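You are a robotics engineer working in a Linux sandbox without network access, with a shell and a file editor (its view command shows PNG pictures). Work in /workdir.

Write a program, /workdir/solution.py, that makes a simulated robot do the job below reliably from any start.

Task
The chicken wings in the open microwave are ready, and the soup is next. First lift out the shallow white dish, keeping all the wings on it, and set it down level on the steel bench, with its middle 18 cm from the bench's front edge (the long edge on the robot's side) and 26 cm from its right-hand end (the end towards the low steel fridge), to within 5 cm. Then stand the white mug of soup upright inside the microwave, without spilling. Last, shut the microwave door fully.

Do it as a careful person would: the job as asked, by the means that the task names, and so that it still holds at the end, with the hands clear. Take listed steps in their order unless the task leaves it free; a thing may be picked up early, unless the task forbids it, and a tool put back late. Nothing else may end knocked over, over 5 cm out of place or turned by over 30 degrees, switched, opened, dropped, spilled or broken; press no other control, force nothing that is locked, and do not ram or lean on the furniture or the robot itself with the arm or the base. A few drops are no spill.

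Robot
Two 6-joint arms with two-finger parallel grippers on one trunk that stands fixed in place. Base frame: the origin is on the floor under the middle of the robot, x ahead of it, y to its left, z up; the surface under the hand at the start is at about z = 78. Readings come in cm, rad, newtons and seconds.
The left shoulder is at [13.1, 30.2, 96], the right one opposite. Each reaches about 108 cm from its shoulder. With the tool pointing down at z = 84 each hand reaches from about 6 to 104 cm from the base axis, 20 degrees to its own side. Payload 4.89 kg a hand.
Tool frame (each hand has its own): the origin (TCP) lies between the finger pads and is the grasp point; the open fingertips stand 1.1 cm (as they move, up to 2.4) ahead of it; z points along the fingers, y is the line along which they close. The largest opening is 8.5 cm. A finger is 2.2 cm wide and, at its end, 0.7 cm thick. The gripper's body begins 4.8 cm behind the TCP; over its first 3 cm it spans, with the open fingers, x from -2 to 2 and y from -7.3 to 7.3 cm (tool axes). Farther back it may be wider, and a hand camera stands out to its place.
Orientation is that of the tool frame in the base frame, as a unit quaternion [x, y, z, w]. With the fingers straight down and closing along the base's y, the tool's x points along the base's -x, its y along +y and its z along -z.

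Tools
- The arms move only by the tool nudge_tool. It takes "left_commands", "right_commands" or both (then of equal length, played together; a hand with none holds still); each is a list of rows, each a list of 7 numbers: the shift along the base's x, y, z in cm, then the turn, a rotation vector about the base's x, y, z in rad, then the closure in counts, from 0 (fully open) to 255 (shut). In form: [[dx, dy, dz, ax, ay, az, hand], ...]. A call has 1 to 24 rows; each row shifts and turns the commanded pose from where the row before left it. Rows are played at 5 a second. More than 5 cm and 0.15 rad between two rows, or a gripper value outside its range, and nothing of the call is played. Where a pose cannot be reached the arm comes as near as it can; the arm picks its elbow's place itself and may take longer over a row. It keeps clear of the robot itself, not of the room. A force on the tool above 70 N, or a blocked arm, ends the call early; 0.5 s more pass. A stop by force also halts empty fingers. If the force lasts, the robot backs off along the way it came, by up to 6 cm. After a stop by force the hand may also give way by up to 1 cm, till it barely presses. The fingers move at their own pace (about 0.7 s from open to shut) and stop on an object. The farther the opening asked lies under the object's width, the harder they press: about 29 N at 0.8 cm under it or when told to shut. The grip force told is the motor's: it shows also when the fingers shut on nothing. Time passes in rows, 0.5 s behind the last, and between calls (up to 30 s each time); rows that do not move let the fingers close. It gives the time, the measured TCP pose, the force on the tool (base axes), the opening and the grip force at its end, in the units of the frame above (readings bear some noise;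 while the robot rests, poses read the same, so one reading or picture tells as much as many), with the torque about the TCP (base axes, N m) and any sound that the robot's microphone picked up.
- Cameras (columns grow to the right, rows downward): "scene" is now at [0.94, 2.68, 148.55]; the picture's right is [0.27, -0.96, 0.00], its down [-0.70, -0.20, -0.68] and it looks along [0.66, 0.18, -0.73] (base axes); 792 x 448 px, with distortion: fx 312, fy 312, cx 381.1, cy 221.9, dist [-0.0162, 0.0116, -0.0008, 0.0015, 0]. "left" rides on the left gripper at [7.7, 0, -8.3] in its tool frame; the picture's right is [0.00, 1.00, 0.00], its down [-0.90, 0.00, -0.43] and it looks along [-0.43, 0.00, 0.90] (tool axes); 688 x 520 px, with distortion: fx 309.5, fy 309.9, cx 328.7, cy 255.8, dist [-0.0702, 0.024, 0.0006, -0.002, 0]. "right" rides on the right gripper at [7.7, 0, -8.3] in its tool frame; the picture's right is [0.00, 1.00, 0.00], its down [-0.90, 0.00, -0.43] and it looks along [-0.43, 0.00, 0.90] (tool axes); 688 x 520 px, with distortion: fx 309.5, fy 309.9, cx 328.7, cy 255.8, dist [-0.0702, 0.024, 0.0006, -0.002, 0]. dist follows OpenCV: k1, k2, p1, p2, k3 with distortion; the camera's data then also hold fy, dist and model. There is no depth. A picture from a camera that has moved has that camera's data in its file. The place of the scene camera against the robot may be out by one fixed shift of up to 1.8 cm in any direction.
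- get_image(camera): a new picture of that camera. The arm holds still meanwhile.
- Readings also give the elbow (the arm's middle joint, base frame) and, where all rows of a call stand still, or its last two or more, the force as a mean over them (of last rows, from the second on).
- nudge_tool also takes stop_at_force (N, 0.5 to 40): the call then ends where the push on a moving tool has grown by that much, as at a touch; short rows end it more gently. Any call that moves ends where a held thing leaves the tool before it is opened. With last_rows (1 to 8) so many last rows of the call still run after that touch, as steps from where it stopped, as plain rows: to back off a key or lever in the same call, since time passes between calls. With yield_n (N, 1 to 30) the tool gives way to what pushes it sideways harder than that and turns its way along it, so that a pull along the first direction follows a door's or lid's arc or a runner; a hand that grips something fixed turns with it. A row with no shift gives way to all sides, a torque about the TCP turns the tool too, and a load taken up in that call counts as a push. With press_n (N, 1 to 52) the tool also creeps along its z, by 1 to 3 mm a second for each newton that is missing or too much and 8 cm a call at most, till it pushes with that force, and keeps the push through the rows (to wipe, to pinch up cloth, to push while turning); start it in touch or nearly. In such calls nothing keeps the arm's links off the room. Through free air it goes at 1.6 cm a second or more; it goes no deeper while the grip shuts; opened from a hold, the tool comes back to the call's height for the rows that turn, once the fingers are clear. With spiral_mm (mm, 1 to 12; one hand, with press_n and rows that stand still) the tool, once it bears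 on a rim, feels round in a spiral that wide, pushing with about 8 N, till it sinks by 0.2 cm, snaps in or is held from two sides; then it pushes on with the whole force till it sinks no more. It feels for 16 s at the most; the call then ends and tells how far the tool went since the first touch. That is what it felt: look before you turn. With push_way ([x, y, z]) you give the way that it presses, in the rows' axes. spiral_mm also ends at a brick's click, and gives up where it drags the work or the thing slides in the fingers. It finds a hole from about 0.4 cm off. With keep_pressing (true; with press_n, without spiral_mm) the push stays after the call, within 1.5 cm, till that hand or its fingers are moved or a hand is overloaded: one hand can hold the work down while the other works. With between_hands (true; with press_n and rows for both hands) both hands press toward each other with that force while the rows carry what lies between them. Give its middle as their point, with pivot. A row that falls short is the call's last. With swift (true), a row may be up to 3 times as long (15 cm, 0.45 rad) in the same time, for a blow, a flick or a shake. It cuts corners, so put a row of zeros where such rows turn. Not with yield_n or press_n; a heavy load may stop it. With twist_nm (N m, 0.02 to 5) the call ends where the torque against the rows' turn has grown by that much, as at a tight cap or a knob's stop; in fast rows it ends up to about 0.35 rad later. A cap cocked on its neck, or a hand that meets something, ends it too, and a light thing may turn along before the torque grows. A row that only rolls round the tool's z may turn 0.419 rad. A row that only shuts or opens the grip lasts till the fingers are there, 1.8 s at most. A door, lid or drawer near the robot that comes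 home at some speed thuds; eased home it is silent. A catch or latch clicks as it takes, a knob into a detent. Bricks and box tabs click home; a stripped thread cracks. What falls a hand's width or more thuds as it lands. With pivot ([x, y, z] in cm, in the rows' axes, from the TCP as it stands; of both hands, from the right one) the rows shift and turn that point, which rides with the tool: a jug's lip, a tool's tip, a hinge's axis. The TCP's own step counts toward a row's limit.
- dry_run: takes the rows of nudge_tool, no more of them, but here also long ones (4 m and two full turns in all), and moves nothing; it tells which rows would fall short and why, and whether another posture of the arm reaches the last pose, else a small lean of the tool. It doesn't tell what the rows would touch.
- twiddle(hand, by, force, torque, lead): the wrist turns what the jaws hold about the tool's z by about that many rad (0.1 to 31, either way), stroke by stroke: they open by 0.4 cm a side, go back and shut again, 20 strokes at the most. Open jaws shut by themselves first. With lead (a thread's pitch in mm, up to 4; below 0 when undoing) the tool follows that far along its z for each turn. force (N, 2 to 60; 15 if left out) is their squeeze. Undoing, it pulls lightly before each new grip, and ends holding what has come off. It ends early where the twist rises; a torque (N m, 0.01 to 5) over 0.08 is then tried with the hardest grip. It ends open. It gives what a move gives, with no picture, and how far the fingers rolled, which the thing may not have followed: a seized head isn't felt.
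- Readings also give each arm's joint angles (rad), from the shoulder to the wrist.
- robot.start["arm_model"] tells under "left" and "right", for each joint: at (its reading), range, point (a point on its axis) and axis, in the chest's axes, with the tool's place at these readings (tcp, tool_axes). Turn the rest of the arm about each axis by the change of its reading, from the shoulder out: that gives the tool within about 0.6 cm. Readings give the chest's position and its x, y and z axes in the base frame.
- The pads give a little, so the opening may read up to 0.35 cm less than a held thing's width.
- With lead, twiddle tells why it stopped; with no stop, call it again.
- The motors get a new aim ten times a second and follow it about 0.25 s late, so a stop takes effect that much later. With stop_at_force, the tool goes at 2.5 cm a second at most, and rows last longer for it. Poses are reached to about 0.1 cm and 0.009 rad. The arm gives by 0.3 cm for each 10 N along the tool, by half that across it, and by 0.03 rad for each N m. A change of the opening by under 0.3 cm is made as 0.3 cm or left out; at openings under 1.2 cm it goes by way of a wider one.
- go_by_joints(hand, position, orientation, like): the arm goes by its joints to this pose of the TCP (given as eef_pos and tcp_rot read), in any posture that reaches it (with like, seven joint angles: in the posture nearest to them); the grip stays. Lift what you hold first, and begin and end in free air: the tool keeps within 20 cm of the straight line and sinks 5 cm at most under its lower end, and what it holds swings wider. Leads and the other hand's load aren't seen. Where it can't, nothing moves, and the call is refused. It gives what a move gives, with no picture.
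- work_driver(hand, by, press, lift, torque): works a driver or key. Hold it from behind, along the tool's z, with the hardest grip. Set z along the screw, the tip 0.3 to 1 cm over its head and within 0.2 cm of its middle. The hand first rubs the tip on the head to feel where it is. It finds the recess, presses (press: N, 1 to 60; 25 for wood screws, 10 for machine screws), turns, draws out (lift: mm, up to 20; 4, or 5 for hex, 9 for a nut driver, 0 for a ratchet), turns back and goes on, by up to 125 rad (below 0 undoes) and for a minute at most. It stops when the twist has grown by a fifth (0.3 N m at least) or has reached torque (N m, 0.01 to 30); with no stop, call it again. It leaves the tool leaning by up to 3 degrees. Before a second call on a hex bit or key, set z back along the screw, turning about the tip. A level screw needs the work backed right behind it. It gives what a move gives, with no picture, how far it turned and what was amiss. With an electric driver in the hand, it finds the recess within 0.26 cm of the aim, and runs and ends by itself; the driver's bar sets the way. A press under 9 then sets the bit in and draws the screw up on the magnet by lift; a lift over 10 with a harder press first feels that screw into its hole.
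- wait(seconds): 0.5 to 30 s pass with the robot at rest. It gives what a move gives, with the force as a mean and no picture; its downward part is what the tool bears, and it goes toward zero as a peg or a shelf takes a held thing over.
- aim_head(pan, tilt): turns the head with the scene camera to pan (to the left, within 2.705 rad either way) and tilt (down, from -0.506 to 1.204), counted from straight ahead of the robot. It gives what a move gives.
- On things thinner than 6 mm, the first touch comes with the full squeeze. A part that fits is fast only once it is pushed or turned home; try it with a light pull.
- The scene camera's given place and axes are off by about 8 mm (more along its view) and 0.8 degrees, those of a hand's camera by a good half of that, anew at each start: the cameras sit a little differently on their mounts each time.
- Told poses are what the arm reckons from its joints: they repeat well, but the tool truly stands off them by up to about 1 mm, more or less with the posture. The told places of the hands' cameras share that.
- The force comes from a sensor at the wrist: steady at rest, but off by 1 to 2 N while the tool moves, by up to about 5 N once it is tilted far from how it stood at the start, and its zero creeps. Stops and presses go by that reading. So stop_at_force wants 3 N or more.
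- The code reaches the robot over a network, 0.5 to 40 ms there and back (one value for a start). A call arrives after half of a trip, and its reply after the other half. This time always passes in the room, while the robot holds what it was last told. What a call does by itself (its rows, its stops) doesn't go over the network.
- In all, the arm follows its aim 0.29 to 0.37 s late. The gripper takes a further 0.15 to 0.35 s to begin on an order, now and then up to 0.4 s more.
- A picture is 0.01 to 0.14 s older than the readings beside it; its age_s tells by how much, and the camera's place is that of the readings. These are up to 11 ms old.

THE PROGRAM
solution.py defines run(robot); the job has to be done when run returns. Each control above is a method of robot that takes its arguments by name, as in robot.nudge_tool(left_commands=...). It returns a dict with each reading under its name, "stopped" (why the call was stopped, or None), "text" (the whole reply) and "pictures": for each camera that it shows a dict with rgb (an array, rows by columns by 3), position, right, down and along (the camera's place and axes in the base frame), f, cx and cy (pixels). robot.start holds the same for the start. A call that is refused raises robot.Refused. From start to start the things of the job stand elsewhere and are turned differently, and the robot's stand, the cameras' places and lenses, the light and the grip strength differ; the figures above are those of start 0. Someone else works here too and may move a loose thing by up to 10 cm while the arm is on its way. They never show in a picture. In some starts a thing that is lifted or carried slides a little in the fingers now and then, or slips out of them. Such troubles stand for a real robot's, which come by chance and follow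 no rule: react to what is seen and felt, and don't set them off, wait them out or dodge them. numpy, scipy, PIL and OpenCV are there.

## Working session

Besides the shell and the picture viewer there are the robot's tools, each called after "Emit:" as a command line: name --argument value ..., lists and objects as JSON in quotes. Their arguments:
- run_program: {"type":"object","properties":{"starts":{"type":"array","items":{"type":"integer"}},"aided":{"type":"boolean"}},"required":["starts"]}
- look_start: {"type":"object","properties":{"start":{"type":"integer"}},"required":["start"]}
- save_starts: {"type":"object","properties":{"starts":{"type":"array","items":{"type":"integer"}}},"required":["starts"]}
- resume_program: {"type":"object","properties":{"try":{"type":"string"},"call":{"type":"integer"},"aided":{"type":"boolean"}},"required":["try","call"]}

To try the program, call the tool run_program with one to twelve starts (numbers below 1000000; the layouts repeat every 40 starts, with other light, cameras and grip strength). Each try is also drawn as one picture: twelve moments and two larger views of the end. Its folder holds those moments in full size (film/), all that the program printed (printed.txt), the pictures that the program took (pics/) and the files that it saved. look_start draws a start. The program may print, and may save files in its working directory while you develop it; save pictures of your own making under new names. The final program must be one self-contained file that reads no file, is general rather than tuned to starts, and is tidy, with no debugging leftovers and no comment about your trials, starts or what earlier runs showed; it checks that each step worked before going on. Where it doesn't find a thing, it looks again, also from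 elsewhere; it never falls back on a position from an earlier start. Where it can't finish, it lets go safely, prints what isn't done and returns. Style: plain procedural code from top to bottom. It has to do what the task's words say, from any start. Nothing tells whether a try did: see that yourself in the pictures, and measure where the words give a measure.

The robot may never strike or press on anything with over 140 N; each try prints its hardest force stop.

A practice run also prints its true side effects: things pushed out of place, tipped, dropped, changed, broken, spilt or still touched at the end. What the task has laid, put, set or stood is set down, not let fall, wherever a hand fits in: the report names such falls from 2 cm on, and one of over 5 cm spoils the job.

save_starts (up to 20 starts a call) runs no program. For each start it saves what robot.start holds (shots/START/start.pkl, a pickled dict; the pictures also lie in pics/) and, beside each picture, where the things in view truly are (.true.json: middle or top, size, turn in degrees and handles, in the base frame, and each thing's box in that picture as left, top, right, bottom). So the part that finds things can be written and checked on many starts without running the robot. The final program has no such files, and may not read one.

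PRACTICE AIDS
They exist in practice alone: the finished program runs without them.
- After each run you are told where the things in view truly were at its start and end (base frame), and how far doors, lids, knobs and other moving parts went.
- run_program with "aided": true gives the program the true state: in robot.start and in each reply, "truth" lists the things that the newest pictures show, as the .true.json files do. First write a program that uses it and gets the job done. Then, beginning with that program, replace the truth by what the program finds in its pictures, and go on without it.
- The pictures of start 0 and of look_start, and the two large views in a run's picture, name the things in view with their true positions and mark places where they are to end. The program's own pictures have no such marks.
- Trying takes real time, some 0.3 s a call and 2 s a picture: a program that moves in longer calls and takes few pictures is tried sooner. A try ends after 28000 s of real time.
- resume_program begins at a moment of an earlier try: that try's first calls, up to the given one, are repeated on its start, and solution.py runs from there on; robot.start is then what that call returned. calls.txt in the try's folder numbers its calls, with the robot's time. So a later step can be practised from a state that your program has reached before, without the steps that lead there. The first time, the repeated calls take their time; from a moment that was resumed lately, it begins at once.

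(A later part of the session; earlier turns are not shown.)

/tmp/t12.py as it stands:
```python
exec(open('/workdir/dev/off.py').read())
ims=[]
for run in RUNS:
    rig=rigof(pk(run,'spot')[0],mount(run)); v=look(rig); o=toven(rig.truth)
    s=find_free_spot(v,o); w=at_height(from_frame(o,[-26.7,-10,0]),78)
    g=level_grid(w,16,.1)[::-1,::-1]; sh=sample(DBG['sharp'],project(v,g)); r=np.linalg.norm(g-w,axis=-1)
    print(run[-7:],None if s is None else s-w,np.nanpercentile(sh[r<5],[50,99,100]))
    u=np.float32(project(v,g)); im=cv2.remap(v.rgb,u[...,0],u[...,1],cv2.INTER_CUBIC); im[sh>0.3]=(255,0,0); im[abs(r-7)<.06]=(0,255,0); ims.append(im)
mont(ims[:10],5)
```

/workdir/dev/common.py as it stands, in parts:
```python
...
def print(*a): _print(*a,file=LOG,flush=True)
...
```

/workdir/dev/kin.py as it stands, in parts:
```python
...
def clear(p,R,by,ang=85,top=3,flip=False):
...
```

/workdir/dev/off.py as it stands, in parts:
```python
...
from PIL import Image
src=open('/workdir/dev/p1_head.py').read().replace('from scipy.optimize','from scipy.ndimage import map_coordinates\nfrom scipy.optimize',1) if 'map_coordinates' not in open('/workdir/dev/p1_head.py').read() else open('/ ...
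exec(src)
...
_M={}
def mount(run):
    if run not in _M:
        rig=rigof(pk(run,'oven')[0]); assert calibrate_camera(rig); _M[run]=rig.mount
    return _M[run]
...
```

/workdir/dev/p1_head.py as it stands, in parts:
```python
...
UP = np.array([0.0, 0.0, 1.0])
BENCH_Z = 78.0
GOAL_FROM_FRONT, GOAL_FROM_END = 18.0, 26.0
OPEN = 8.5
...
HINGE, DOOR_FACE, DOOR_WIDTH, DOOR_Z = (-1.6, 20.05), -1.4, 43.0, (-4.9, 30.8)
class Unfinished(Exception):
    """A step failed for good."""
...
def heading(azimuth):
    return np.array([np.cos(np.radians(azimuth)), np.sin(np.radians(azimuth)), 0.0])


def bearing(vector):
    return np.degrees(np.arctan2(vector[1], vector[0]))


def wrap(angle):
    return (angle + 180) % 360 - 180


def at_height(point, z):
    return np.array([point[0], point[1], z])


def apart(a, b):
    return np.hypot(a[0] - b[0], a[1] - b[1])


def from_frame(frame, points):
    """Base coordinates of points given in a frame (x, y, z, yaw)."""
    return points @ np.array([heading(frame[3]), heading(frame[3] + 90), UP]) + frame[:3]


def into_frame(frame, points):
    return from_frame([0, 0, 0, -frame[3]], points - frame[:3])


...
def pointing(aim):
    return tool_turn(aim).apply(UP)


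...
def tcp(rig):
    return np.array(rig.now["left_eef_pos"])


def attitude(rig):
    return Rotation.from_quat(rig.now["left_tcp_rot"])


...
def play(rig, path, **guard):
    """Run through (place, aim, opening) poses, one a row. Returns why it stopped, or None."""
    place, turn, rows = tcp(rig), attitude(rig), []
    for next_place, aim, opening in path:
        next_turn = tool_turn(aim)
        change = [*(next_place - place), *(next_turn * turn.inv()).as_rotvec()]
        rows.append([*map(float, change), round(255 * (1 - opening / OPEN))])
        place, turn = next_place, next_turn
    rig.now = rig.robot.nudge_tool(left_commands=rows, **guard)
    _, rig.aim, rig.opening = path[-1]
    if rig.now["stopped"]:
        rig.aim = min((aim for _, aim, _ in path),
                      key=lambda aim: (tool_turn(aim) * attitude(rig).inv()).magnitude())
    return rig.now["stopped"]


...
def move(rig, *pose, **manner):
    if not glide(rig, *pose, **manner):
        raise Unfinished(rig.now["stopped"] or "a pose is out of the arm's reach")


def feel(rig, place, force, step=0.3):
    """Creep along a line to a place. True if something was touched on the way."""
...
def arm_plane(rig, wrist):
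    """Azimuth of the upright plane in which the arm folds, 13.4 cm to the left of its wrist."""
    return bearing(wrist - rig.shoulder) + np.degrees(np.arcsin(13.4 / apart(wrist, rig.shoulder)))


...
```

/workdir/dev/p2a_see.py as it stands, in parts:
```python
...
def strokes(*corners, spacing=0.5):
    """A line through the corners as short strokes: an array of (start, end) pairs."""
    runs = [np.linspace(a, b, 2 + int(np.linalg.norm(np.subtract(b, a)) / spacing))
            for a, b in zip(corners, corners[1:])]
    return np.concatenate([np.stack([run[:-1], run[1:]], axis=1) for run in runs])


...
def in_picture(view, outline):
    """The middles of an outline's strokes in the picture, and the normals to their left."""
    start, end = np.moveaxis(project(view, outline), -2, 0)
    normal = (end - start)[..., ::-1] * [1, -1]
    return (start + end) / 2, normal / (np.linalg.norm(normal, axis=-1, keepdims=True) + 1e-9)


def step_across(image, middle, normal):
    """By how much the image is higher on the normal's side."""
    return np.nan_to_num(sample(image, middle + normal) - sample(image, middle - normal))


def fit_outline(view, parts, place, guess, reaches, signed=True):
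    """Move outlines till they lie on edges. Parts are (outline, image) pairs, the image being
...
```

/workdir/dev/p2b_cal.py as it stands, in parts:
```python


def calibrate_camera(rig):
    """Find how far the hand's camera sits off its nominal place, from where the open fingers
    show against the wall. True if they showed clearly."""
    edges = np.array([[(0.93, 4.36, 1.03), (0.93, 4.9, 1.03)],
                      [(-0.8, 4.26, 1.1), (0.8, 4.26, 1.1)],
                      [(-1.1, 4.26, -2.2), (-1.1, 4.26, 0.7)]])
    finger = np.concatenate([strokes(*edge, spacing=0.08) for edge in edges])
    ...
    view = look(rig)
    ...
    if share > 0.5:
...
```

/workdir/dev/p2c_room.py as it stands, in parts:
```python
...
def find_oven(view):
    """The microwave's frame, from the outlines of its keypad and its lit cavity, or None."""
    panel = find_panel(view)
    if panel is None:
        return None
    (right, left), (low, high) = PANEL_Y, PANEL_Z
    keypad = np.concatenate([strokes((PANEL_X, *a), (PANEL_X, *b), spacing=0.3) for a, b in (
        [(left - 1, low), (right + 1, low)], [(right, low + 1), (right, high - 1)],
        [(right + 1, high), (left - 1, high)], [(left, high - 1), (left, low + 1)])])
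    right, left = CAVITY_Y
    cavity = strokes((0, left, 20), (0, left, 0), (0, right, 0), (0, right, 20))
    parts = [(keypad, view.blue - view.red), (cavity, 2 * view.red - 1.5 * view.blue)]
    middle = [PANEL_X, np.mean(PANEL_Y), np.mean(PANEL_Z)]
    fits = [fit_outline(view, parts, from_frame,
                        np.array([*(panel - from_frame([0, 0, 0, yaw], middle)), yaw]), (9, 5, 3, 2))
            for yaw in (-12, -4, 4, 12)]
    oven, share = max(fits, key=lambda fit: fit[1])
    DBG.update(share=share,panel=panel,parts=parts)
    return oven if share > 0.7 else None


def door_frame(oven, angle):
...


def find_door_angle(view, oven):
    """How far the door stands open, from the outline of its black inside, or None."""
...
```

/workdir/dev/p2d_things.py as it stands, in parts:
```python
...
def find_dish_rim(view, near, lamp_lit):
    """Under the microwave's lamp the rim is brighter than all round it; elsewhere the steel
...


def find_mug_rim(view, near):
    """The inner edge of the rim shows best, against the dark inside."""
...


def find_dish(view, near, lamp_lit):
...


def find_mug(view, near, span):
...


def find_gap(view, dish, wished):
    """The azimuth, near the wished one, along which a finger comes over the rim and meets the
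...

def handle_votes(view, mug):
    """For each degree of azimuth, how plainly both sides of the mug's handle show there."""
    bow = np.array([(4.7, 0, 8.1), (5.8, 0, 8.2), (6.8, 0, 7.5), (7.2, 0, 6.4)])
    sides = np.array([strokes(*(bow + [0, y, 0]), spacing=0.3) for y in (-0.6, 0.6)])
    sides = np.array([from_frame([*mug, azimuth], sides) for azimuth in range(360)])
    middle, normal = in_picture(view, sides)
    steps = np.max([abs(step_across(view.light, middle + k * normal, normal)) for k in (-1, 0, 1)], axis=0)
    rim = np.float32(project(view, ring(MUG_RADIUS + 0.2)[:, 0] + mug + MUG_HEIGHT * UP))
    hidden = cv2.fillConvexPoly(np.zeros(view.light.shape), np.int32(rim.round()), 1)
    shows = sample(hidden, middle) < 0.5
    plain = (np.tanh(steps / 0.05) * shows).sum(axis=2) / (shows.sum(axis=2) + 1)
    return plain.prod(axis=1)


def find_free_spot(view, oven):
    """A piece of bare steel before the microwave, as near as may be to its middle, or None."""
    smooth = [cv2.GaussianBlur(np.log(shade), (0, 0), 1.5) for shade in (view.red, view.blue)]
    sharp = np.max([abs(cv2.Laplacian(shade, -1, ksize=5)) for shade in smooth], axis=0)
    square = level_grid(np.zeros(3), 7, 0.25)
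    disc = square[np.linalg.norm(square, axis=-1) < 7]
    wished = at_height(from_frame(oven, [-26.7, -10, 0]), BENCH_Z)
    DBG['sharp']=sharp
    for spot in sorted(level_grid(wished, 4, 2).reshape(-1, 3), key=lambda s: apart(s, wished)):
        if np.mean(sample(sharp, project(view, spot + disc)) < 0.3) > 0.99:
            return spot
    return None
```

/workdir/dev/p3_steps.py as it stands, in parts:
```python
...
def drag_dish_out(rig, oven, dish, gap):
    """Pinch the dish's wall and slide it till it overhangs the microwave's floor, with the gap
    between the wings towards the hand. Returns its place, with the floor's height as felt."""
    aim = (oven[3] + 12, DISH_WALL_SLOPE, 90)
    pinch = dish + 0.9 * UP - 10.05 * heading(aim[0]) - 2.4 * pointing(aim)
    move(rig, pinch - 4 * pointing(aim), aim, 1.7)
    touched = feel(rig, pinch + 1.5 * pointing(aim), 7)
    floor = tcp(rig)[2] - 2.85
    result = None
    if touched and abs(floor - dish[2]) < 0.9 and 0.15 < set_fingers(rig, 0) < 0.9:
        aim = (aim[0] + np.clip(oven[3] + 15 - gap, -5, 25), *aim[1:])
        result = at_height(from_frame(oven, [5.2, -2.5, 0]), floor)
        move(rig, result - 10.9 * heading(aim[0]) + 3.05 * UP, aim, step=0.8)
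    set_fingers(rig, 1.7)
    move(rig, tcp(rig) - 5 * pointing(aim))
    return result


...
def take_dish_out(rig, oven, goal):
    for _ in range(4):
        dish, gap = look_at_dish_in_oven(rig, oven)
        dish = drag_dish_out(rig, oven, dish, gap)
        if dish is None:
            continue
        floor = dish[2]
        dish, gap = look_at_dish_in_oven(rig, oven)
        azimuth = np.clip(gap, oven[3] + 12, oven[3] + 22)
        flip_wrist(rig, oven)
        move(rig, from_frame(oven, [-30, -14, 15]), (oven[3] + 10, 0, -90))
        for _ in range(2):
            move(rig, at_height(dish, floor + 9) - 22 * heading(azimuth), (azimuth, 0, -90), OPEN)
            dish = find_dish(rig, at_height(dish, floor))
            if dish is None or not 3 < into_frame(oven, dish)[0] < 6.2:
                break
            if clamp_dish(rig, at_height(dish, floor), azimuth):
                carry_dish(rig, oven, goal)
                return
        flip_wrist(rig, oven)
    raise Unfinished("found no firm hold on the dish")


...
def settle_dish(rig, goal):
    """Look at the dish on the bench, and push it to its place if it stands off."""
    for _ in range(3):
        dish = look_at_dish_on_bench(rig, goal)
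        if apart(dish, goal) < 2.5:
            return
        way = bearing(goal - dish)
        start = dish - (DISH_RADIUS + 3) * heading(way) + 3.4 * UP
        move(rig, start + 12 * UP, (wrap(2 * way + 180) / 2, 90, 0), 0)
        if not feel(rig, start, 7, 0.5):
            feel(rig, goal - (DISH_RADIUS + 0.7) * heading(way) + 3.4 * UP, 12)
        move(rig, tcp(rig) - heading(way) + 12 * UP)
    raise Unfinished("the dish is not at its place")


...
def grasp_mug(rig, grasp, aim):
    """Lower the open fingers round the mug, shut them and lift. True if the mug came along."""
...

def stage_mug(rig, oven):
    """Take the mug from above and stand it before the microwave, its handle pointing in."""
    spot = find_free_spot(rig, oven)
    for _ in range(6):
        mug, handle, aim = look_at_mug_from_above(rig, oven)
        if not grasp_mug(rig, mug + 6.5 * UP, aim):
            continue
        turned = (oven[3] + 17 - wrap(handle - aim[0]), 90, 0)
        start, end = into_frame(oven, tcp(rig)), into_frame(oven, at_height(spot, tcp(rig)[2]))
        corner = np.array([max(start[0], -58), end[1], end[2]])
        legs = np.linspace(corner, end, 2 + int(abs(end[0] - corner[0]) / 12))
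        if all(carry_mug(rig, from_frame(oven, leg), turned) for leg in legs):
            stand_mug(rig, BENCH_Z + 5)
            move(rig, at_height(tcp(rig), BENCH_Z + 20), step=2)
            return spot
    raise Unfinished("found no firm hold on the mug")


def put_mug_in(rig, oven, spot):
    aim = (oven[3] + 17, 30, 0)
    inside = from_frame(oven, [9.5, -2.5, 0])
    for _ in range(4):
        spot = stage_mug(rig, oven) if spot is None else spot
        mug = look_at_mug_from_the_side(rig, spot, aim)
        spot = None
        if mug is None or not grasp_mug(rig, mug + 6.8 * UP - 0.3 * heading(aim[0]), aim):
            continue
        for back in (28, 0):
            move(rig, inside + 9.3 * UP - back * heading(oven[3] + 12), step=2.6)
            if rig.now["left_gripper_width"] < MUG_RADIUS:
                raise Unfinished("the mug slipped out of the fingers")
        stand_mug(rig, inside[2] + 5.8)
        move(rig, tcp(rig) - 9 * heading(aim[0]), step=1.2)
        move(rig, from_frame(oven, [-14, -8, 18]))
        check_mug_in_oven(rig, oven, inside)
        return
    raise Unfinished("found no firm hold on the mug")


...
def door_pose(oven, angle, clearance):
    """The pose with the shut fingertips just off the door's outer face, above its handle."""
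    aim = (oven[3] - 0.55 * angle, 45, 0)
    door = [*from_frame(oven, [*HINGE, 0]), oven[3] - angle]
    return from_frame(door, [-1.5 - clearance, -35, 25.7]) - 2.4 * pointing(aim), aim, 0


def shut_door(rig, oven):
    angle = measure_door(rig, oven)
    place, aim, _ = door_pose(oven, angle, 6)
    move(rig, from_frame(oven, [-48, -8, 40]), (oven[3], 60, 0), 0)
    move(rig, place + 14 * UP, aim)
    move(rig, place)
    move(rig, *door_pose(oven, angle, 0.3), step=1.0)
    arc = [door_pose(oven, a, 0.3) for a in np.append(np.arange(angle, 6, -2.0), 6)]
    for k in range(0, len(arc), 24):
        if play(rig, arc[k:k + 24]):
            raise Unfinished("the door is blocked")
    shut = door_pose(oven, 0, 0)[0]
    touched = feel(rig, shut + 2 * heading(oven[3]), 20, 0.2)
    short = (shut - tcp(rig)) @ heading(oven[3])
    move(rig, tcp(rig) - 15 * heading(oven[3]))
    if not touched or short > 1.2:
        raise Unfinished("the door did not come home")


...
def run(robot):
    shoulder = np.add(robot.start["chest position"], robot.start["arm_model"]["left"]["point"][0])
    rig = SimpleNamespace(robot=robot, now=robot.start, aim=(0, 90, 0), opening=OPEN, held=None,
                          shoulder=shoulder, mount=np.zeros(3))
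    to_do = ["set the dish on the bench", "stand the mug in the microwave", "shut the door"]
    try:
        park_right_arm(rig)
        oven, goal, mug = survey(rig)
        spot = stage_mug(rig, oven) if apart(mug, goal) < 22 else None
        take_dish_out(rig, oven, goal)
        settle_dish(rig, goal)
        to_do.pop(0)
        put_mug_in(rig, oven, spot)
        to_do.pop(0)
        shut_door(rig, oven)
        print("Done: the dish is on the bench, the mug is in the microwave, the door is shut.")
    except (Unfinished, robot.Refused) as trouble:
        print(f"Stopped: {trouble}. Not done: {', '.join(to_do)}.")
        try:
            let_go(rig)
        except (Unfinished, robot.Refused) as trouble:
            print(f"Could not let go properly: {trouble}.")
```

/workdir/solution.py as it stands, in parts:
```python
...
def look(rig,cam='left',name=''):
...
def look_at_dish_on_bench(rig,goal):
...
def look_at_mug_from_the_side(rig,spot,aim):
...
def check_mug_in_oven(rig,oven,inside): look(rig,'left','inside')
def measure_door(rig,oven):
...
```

View /tmp/m.png

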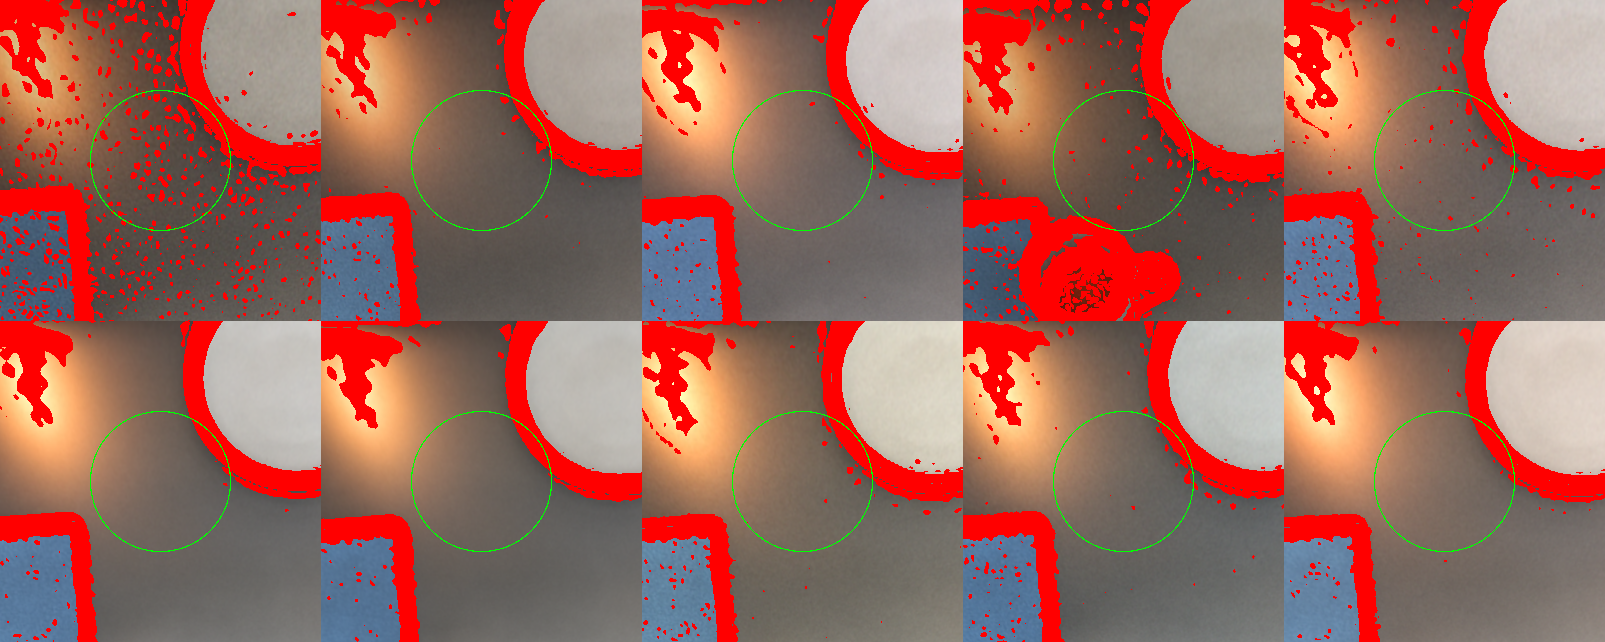

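```bash
cd /workdir; sed -i 's/level_grid(np.zeros(3), 7, 0.25)/level_grid(np.zeros(3), 6, 0.25)/; s/axis=-1) < 7\]/axis=-1) < 6]/; s/disc)) < 0.3) > 0.99/disc)) < 1.1) > 0.99/' dev/p2d_things.py; sed -i 's/sh>0.3/sh>1.1/; s/r-7/r-6/' /tmp/t12.py; python3 /tmp/t12.py | cut -c1-22 | tr '\n' ' '
cat > dev/p2e_looks.py <<'E'


# ------------------------------------------------------------------ looking

def look_for(rig, what, poses, finder):
    """Look from one pose after the other till the finder returns something."""
    for place, aim in poses:
        move(rig, place, aim, OPEN)
        found = finder(look(rig))
        if found is not None:
            return found
    raise Unfinished(f"could not see {what}")


def poses_at(frame, *poses):
    return [(from_frame(frame, place), (frame[3] + aim[0], *aim[1:])) for place, aim in poses]


def over_bench(oven):
    return poses_at(oven, ([-62, -19, 23], (0, 90, 0)), ([-57, -8, 28], (0, 90, 0)),
                    ([-60, -30, 28], (20, 85, 0)))


def into_cavity(oven):
    return poses_at(oven, ([-12, -6, 15], (12, 62, 90)), ([-14, -11, 17], (15, 55, 90)),
                    ([-13, -1, 16], (5, 62, 90)))


def survey(rig):
    """Returns the microwave's frame and the dish's place on the bench."""
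    ahead = poses_at([*rig.shoulder, 0], ([43, -5, 18], (10, 12, 0)), ([40, -15, 22], (30, 20, 0)),
                     ([43, -20, 18], (-15, 12, 0)))
    oven = look_for(rig, "the microwave", ahead, find_oven)
    before = poses_at(oven, ([-42, -14, 19], (10, 12, 0)), ([-46, -18, 22], (12, 5, 0)),
                      ([-40, -10, 24], (0, 10, 0)))
    rig.mount = look_for(rig, "the fingertips", before, lambda view: find_mount_error(rig, view))
    oven = look_for(rig, "the microwave", before, find_oven)
    bench = look_for(rig, "the bench's corner", over_bench(oven), find_bench)
    return oven, from_frame(bench, [GOAL_FROM_FRONT, GOAL_FROM_END, 0])


def look_at_dish_in_oven(rig, oven):
    """Returns the dish's foot and the azimuth along which a finger passes between the wings."""
    def finder(view):
        dish = find_dish(view, from_frame(oven, [10, 0, 0]), lamp_lit=True)
        return None if dish is None else (dish, find_gap(view, dish, oven[3] + 15))

    return look_for(rig, "the dish in the microwave", into_cavity(oven), finder)


def look_for_mug(rig, oven):
    middle = at_height(from_frame(oven, [-52, -3, 0]), BENCH_Z)
    return look_for(rig, "the mug", over_bench(oven), lambda view: find_mug(view, middle, 32))


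def look_at_mug_from_above(rig, oven, mug):
    """Returns the mug's foot, the azimuth of its handle and an aim for a grasp beside it.
    From straight above, the handle stands out as a bar that points away from the mug's middle."""
    for swing in (-90, -60, -110, -75, -45, -90):
        guess = look_for_mug(rig, oven) if mug is None else at_height(mug, BENCH_Z)
        aim = (arm_plane(rig, guess) + swing, 90, 0)
        move(rig, at_height(guess, BENCH_Z + 26) + 6 * heading(aim[0]), aim, OPEN)
        view = look(rig)
        mug = find_mug(view, at_height(guess, BENCH_Z), 16)
        handle = None if mug is None or apart(mug, guess) > 2.5 else find_handle(view, mug)
        if handle is None:
            continue
        plane = arm_plane(rig, mug)
        aim = (plane + np.clip(wrap(handle - plane), -160, 160), 90, 0)
        move(rig, mug + 16 * UP, aim)
        guess, mug = mug, find_mug(look(rig), mug, 16)
        if mug is not None and apart(mug, guess) < 1:
            return mug, handle, aim
    raise Unfinished("could not make out the mug and its handle")

E
python3 - <<'E'
s=open('dev/p2d_things.py').read()
a=s.index('def handle_votes'); b=s.index('def find_free_spot')
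s=s[:a]+'''def find_handle(view, mug):
    """The azimuth at which both sides of the mug's handle show from above, or None."""
    bow = np.array([(4.8, 0, 8.1), (5.8, 0, 8.2), (6.8, 0, 7.5), (7.1, 0, 6.8)])
    sides = np.array([strokes(*(bow + [0, y, 0]), spacing=0.2) for y in (-0.6, 0.6)])
    middle, normal = in_picture(view, np.array([from_frame([*mug, azimuth], sides)
                                                for azimuth in range(360)]))
    across = abs(step_across(view.light, middle, normal))
    along = abs(step_across(view.light, middle, normal[..., ::-1] * [1, -1]))
    plain = np.tanh(np.maximum(across - 2 * along, 0) / 0.05).mean(axis=2)
    votes = np.sqrt(plain.prod(axis=1))
    rivals = votes[abs(wrap(np.arange(360) - votes.argmax())) > 30]
    DBG.update(hv=votes)
    return votes.argmax() if votes.max() > max(0.15, 1.5 * rivals.max()) else None


'''+s[b:]
open('dev/p2d_things.py','w').write(s)
open('dev/p2b_cal.py','w').write('''

def find_mount_error(rig, view):
    """How far the camera sits off its nominal place, in the tool's axes, or None. It follows
    from where the dark tips of the open fingers show against the wall."""
    edges = np.array([[(0.93, 4.36, 1.03), (0.93, 4.9, 1.03)],
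                      [(-0.8, 4.26, 1.1), (0.8, 4.26, 1.1)],
                      [(-1.1, 4.26, -2.2), (-1.1, 4.26, 0.7)]])
    finger = np.concatenate([strokes(*edge, spacing=0.08) for edge in edges])
    fingers = np.concatenate([finger, finger[:, ::-1] * [1, -1, 1]])
    error, share = fit_outline(
        view, [(fingers, view.light)],
        lambda error, points: tcp(rig) + attitude(rig).apply(points - error),
        np.zeros(3), (30, 15, 7, 3, 2))
    DBG.update(share=share)
    return error if share > 0.55 else None
''')
s=open('dev/off.py').read()
s=s.replace("assert calibrate_camera(rig); _M[run]=rig.mount","_M[run]=find_mount_error(rig,look(rig))")
open('dev/off.py','w').write(s)
s=open('dev/p2c_room.py').read()
s=s.replace("share > 0.7 else","share > 0.62 else")
open('dev/p2c_room.py','w').write(s)

s=open('dev/p1_head.py').read()
s=s.replace("""    return bearing(wrist - rig.shoulder) + np.degrees(np.arcsin(13.4 / apart(wrist, rig.shoulder)))""","""    aside = np.arcsin(min(1.0, 13.4 / apart(wrist, rig.shoulder)))
    return bearing(wrist - rig.shoulder) + np.degrees(aside)""")
s=s.replace("""    _, rig.aim, rig.opening = path[-1]
""","""    rig.clicked |= "click" in str(rig.now.get("heard"))
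    _, rig.aim, rig.opening = path[-1]
""")
open('dev/p1_head.py','w').write(s)

s=open('dev/p3_steps.py').read()
s=s.replace('''    pinch = dish + 0.9 * UP - 10.05 * heading(aim[0]) - 2.4 * pointing(aim)
    move(rig, pinch - 4 * pointing(aim), aim, 1.7)
    touched = feel(rig, pinch + 1.5 * pointing(aim), 7)
''','''    pinch = 0.9 * UP - 10.05 * heading(aim[0]) - 2.4 * pointing(aim)
    move(rig, dish + pinch - 5 * pointing(aim), aim, 1.7)
    DBG['pre']=find_dish_rim(look(rig), dish, lamp_lit=True)
    touched = feel(rig, dish + pinch + 1.5 * pointing(aim), 7)
''')
s=s.replace('''        floor = dish[2]
        dish, gap = look''','''        floor = dish[2]
        if rig.spot is None and apart(look_for_mug(rig, oven), goal) < 22:
            stage_mug(rig, oven)
        dish, gap = look''')
s=s.replace('''            move(rig, at_height(dish, floor + 9) - 22 * heading(azimuth), (azimuth, 0, -90), OPEN)
            dish = find_dish(rig, at_height(dish, floor))''','''            move(rig, at_height(dish, floor + 14) - 23 * heading(azimuth), (azimuth, 0, -90), OPEN)
            dish = find_dish_rim(look(rig), at_height(dish, floor), lamp_lit=False)''')
s=s.replace('''    for _ in range(3):
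        dish = look_at_dish_on_bench(rig, goal)
''','''    above = poses_at([*goal, 0], ([2, 0, 30], (0, 90, 0)), ([8, 8, 36], (0, 90, 0)))
    for _ in range(3):
        dish = look_for(rig, "the dish on the bench", above,
                        lambda view: find_dish(view, goal, lamp_lit=False))
''')
s=s.replace('''    spot = find_free_spot(rig, oven)
    for _ in range(6):
        mug, handle, aim = look_at_mug_from_above(rig, oven)
''','''    if rig.spot is None:
        poses = poses_at(oven, ([-38, -12, 16], (0, 80, 0)), ([-44, -18, 20], (10, 75, 0)))
        rig.spot = look_for(rig, "a free spot before the microwave", poses,
                            lambda view: find_free_spot(view, oven))
    for _ in range(6):
        mug, handle, aim = look_at_mug_from_above(rig, oven, mug)
''').replace("def stage_mug(rig, oven):","def stage_mug(rig, oven, mug=None):")
s=s.replace('''        start, end = into_frame(oven, tcp(rig)), into_frame(oven, at_height(spot, tcp(rig)[2]))
''','''        start, end = into_frame(oven, np.array([tcp(rig), at_height(rig.spot, tcp(rig)[2])]))
''')
s=s.replace('''            return spot
''','''            return
        mug = tcp(rig)
''')
s=s.replace('''def put_mug_in(rig, oven, spot):''','''def put_mug_in(rig, oven):''')
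s=s.replace('''    for _ in range(4):
        spot = stage_mug(rig, oven) if spot is None else spot
        mug = look_at_mug_from_the_side(rig, spot, aim)
        spot = None
        if mug is None or not grasp_mug(rig, mug + 6.8 * UP - 0.3 * heading(aim[0]), aim):
            continue
''','''    for attempt in range(5):
        if attempt or rig.spot is None:
            stage_mug(rig, oven)
        move(rig, rig.spot + 19 * UP, (aim[0], 60, 0), OPEN)
        mug = find_mug(look(rig), rig.spot, 10)
        if mug is None or apart(mug, rig.spot) > 2:
            continue
        if not grasp_mug(rig, mug + 6.8 * UP - 0.3 * heading(aim[0]), aim):
            continue
''')
s=s.replace('''        check_mug_in_oven(rig, oven, inside)
''','''        look_for(rig, "the mug upright in the microwave", into_cavity(oven),
                 lambda view: find_mug_rim(view, inside))
''')
s=s.replace('''    door = [*from_frame(oven, [*HINGE, 0]), oven[3] - angle]
    return from_frame(door, [-1.5 - clearance, -35, 25.7]) - 2.4 * pointing(aim), aim, 0
''','''    tips = from_frame(door_frame(oven, angle), [-1.5 - clearance, -35, 25.7])
    return tips - 2.4 * pointing(aim), aim, 0
''')
s=s.replace('''    angle = measure_door(rig, oven)
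''','''    poses = poses_at(oven, ([-42, -14, 18], (38, 20, 0)), ([-46, -20, 24], (30, 25, 0)))
    angle = look_for(rig, "the door", poses, lambda view: find_door_angle(view, oven))
''')
s=s.replace('''    arc = [door_pose''','''    rig.clicked = False
    arc = [door_pose''')
s=s.replace("if not touched or short > 1.2:","if not rig.clicked and (not touched or short > 1.2):")
s=s.replace("shoulder=shoulder, mount=np.zeros(3))","shoulder=shoulder, mount=np.zeros(3), spot=None, clicked=False)")
s=s.replace('''        oven, goal, mug = survey(rig)
        spot = stage_mug(rig, oven) if apart(mug, goal) < 22 else None
''','''        oven, goal = survey(rig)
''').replace("put_mug_in(rig, oven, spot)","put_mug_in(rig, oven)")
open('dev/p3_steps.py','w').write(s)
E
cat > dev/logger.py <<'E'


import pickle, inspect
_LOG=open('log.txt','w'); _T={}
def log(*a): print(*a,file=_LOG,flush=True)
def _r(x): return None if x is None else np.round(np.array(x,float),2).tolist()
_run=run
class _Spy:
    def __init__(s,r): s.r=r; s.start=r.start; s.Refused=r.Refused; s.n=0; s.p=0; s.last=r.start; _T.update({t['name']:t for t in r.start.get('truth') or []})
    def __getattr__(s,k):
        def f(**kw):
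            l=getattr(s.r,k)(**kw); s.n+=1
            tr={t['name']:t for t in l.get('truth') or []}; _T.update(tr)
            st=inspect.stack(0)
            who=[x.function for x in st[1:6] if x.function not in('play','<genexpr>','glide','look')][:2]
            if k=='get_image':
                s.p+=1; name=st[2].frame.f_locals.get('what',who[0]).replace('the ','').replace(' ','_').replace("'",'')[:18]
                pickle.dump(dict(l['pictures'][kw['camera']],truth=dict(_T),tcp=s.last['left_eef_pos'],quat=s.last['left_tcp_rot'],width=s.last['left_gripper_width'],mount=st[1].frame.f_locals['rig'].mount),open(f'{s.p:02d}_{name}.pkl','wb'))
                log(s.n,'PIC',s.p,name); return l
            s.last=l
            log(s.n,'/'.join(who),l['time'],'p',l['left_eef_pos'],'F',l['left_ft_force'],'w',l['left_gripper_width'],'gf',l['left_finger_force'],('STOP '+l['stopped'][:90]) if l['stopped'] else '',l.get('heard') or '',
                *[f"{n[-4:]}{tr[n]['centre']}{tr[n]['yaw']:.0f}/{tr[n]['tilt']}" for n in('wing dish','mug') if n in tr],*(['wt',[t['tilt'] for t in tr.values() if 'chick' in t['name']]] if tr else []))
            return l
        return f
def _watch(name):
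    g=globals()[name]
    def f(*a,**k):
        DBG.clear(); r=g(*a,**k); t=None
        if _T and r is not None:
            if 'mug' in name and 'mug' in _T: m=_T['mug']; t=r-at_height(np.array(m['centre'])-1.9*heading(m['yaw']),m['centre'][2]-4.7)
            if 'dish' in name and 'wing dish' in _T: t=r-_T['wing dish']['centre']+1.4*UP
            if 'handle' in name: t=wrap(r-_T['mug']['yaw'])
            if 'gap' in name: t=r-_T['wing dish']['yaw']-90
        x=[]
        if 'hv' in DBG: v=DBG['hv']; x=[v.max(),v[abs(wrap(np.arange(360)-v.argmax()))>30].max()]
        if 'votes' in DBG: x=[DBG['votes'].max()]
        if 'best' in DBG: x=[DBG['best'][0]]
        log('   SEE',name,_r(r),*(['err',_r(t)] if t is not None else []),'q',_r([DBG[k] for k in('share','vote') if k in DBG]+x),*([_r(DBG['foot'])] if r is None and 'foot' in DBG else []))
        return r
    globals()[name]=f
for _n in 'find_oven find_mount_error find_bench find_dish_rim find_mug_rim find_gap find_handle find_free_spot find_door_angle'.split(): _watch(_n)
def run(robot): _run(_Spy(robot))
E
cat > dev/build.sh <<'E'
#!/bin/bash
cd /workdir; { cat dev/p1_head.py; echo; cat dev/p2[a-e]_*.py; echo; cat dev/p3_steps.py dev/logger.py; } > solution.py; python3 -m py_compile solution.py && echo built
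E
chmod +x dev/build.sh; dev/build.sh; python3 -m pyflakes solution.py 2>&1 | head
```

```text
_start1 [0. 0. 0.] [0. _start3 [0. 0. 0.] [0. _start8 [0. 0. 0.] [0. start12 [0. 2. 0.] [0. start13 [0. 0. 0.] [0. start14 [0. 0. 0.] [0. start18 [0. 0. 0.] [0. start19 [0. 0. 0.] [0. start21 [0. 0. 0.] [0. start31 [0. 0. 0.] [0. start32 [0. 0. 0.] [0. _start6 [0. 0. 0.] [0. _start9 [0. 0. 0.] [0. built
python3.13: No module named pyflakes
```

Emit:
run_program --starts '[0,3]' --aided true

```text
start 0: the program ran to its end; ended at 228 s after 92 calls; force stops 0; side effects: none; picture: runs/018_start0/film.png
truly, at the start (base frame, cm): wing dish middle [111.2, 36.4, 96.7], turned -90.0 degrees; prep bench top [59.5, 48.0, 78.0], turned -90.0 degrees; mug middle [39.5, 30.9, 82.7], turned 42.0 degrees; microwave top [118.9, 38.8, 95.3], turned -90.0 degrees; microwave door middle [75.4, 57.3, 108.2], turned to 85.0 degrees (shut 0.0, open 105.0)
truly, at the end (base frame, cm): wing dish middle [40.8, 10.0, 79.4], turned -87.0 degrees; prep bench top [59.5, 48.0, 78.0], turned -90.0 degrees; mug middle [110.1, 37.3, 100.1], turned 17.0 degrees; microwave door middle [96.9, 37.4, 108.2], turned to 0.0 degrees (shut 0.0, open 105.0); defrost key middle [96.0, 12.8, 114.8], slid to -0.0 (shut 0.0, open 0.2); half power key middle [96.0, 12.8, 112.8], slid to -0.0 (shut 0.0, open 0.2); number one key middle [96.0, 10.5, 114.1], slid to -0.0 (shut 0.0, open 0.2); medium power key middle [96.0, 12.8, 110.7], slid to -0.0 (shut 0.0, open 0.2); full power key middle [96.0, 12.8, 108.7], slid to -0.0 (shut 0.0, open 0.2); number two key middle [96.0, 8.3, 114.1], slid to -0.0 (shut 0.0, open 0.2); number three key middle [96.0, 10.5, 110.6], slid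 to -0.0 (shut 0.0, open 0.2); number four key middle [96.0, 8.3, 110.6], slid to -0.0 (shut 0.0, open 0.2); time key middle [96.0, 12.8, 105.9], slid to -0.0 (shut 0.0, open 0.2); number five key middle [96.0, 10.5, 107.1], slid to -0.0 (shut 0.0, open 0.2); number six key middle [96.0, 8.3, 107.1], slid to -0.0 (shut 0.0, open 0.2); stop key middle [96.0, 12.8, 103.1], slid to -0.0 (shut 0.0, open 0.2)
truly, parts that move: microwave door turns from 0 (shut) to 105 (open) degrees: 85 at the start, -0 to 85 on the way, 0 at the end; defrost key slides from 0 (shut) to 2 (open) mm: -0 at the start, -0 to -0 on the way, -0 at the end; half power key slides from 0 (shut) to 2 (open) mm: -0 at the start, -0 to -0 on the way, -0 at the end; medium power key slides from 0 (shut) to 2 (open) mm: -0 at the start, -0 to -0 on the way, -0 at the end; full power key slides from 0 (shut) to 2 (open) mm: -0 at the start, -0 to -0 on the way, -0 at the end; number one key slides from 0 (shut) to 2 (open) mm: -0 at the start, -0 to -0 on the way, -0 at the end; time key slides from 0 (shut) to 2 (open) mm: -0 at the start, -0 to -0 on the way, -0 at the end; number three key slides from 0 (shut) to 2 (open) mm: -0 at the start, -0 to -0 on the way, -0 at the end
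Done: the dish is on the bench, the mug is in the microwave, the door is shut.

start 3: the program ran to its end; ended at 228 s after 91 calls; force stops 0; side effects: none; picture: runs/018_start3/film.png
truly, at the start (base frame, cm): wing dish middle [111.3, 51.4, 96.7], turned -90.0 degrees; prep bench top [59.5, 63.0, 78.0], turned -90.0 degrees; mug middle [27.3, 71.4, 82.7], turned 91.0 degrees; microwave door middle [75.4, 72.3, 108.2], turned to 85.0 degrees (shut 0.0, open 105.0)
truly, at the end (base frame, cm): wing dish middle [41.7, 24.3, 79.4], turned -71.0 degrees; prep bench top [59.5, 63.0, 78.0], turned -90.0 degrees; mug middle [110.3, 51.8, 100.1], turned 15.0 degrees; microwave door middle [96.9, 52.3, 108.2], turned to 0.0 degrees (shut 0.0, open 105.0); defrost key middle [96.0, 27.8, 114.8], slid to -0.0 (shut 0.0, open 0.2); half power key middle [96.0, 27.8, 112.8], slid to -0.0 (shut 0.0, open 0.2); number one key middle [96.0, 25.5, 114.1], slid to -0.0 (shut 0.0, open 0.2); medium power key middle [96.0, 27.8, 110.7], slid to -0.0 (shut 0.0, open 0.2); number two key middle [96.0, 23.3, 114.1], slid to -0.0 (shut 0.0, open 0.2); full power key middle [96.0, 27.8, 108.7], slid to -0.0 (shut 0.0, open 0.2); number three key middle [96.0, 25.5, 110.6], slid to -0.0 (shut 0.0, open 0.2); number four key middle [96.0, 23.3, 110.6], slid to -0.0 (shut 0.0, open 0.2); time key middle [96.0, 27.8, 105.9], slid to -0.0 (shut 0.0, open 0.2); number five key middle [96.0, 25.5, 107.1], slid to -0.0 (shut 0.0, open 0.2); number six key middle [96.0, 23.3, 107.1], slid to -0.0 (shut 0.0, open 0.2); stop key middle [96.0, 27.8, 103.1], slid to -0.0 (shut 0.0, open 0.2)
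truly, parts that move: microwave door turns from 0 (shut) to 105 (open) degrees: 85 at the start, -0 to 85 on the way, 0 at the end; defrost key slides from 0 (shut) to 2 (open) mm: -0 at the start, -0 to -0 on the way, -0 at the end; half power key slides from 0 (shut) to 2 (open) mm: -0 at the start, -0 to -0 on the way, -0 at the end; medium power key slides from 0 (shut) to 2 (open) mm: -0 at the start, -0 to -0 on the way, -0 at the end; full power key slides from 0 (shut) to 2 (open) mm: -0 at the start, -0 to -0 on the way, -0 at the end; number one key slides from 0 (shut) to 2 (open) mm: -0 at the start, -0 to -0 on the way, -0 at the end; time key slides from 0 (shut) to 2 (open) mm: -0 at the start, -0 to -0 on the way, -0 at the end; number three key slides from 0 (shut) to 2 (open) mm: -0 at the start, -0 to -0 on the way, -0 at the end
Done: the dish is on the bench, the mug is in the microwave, the door is shut.
```

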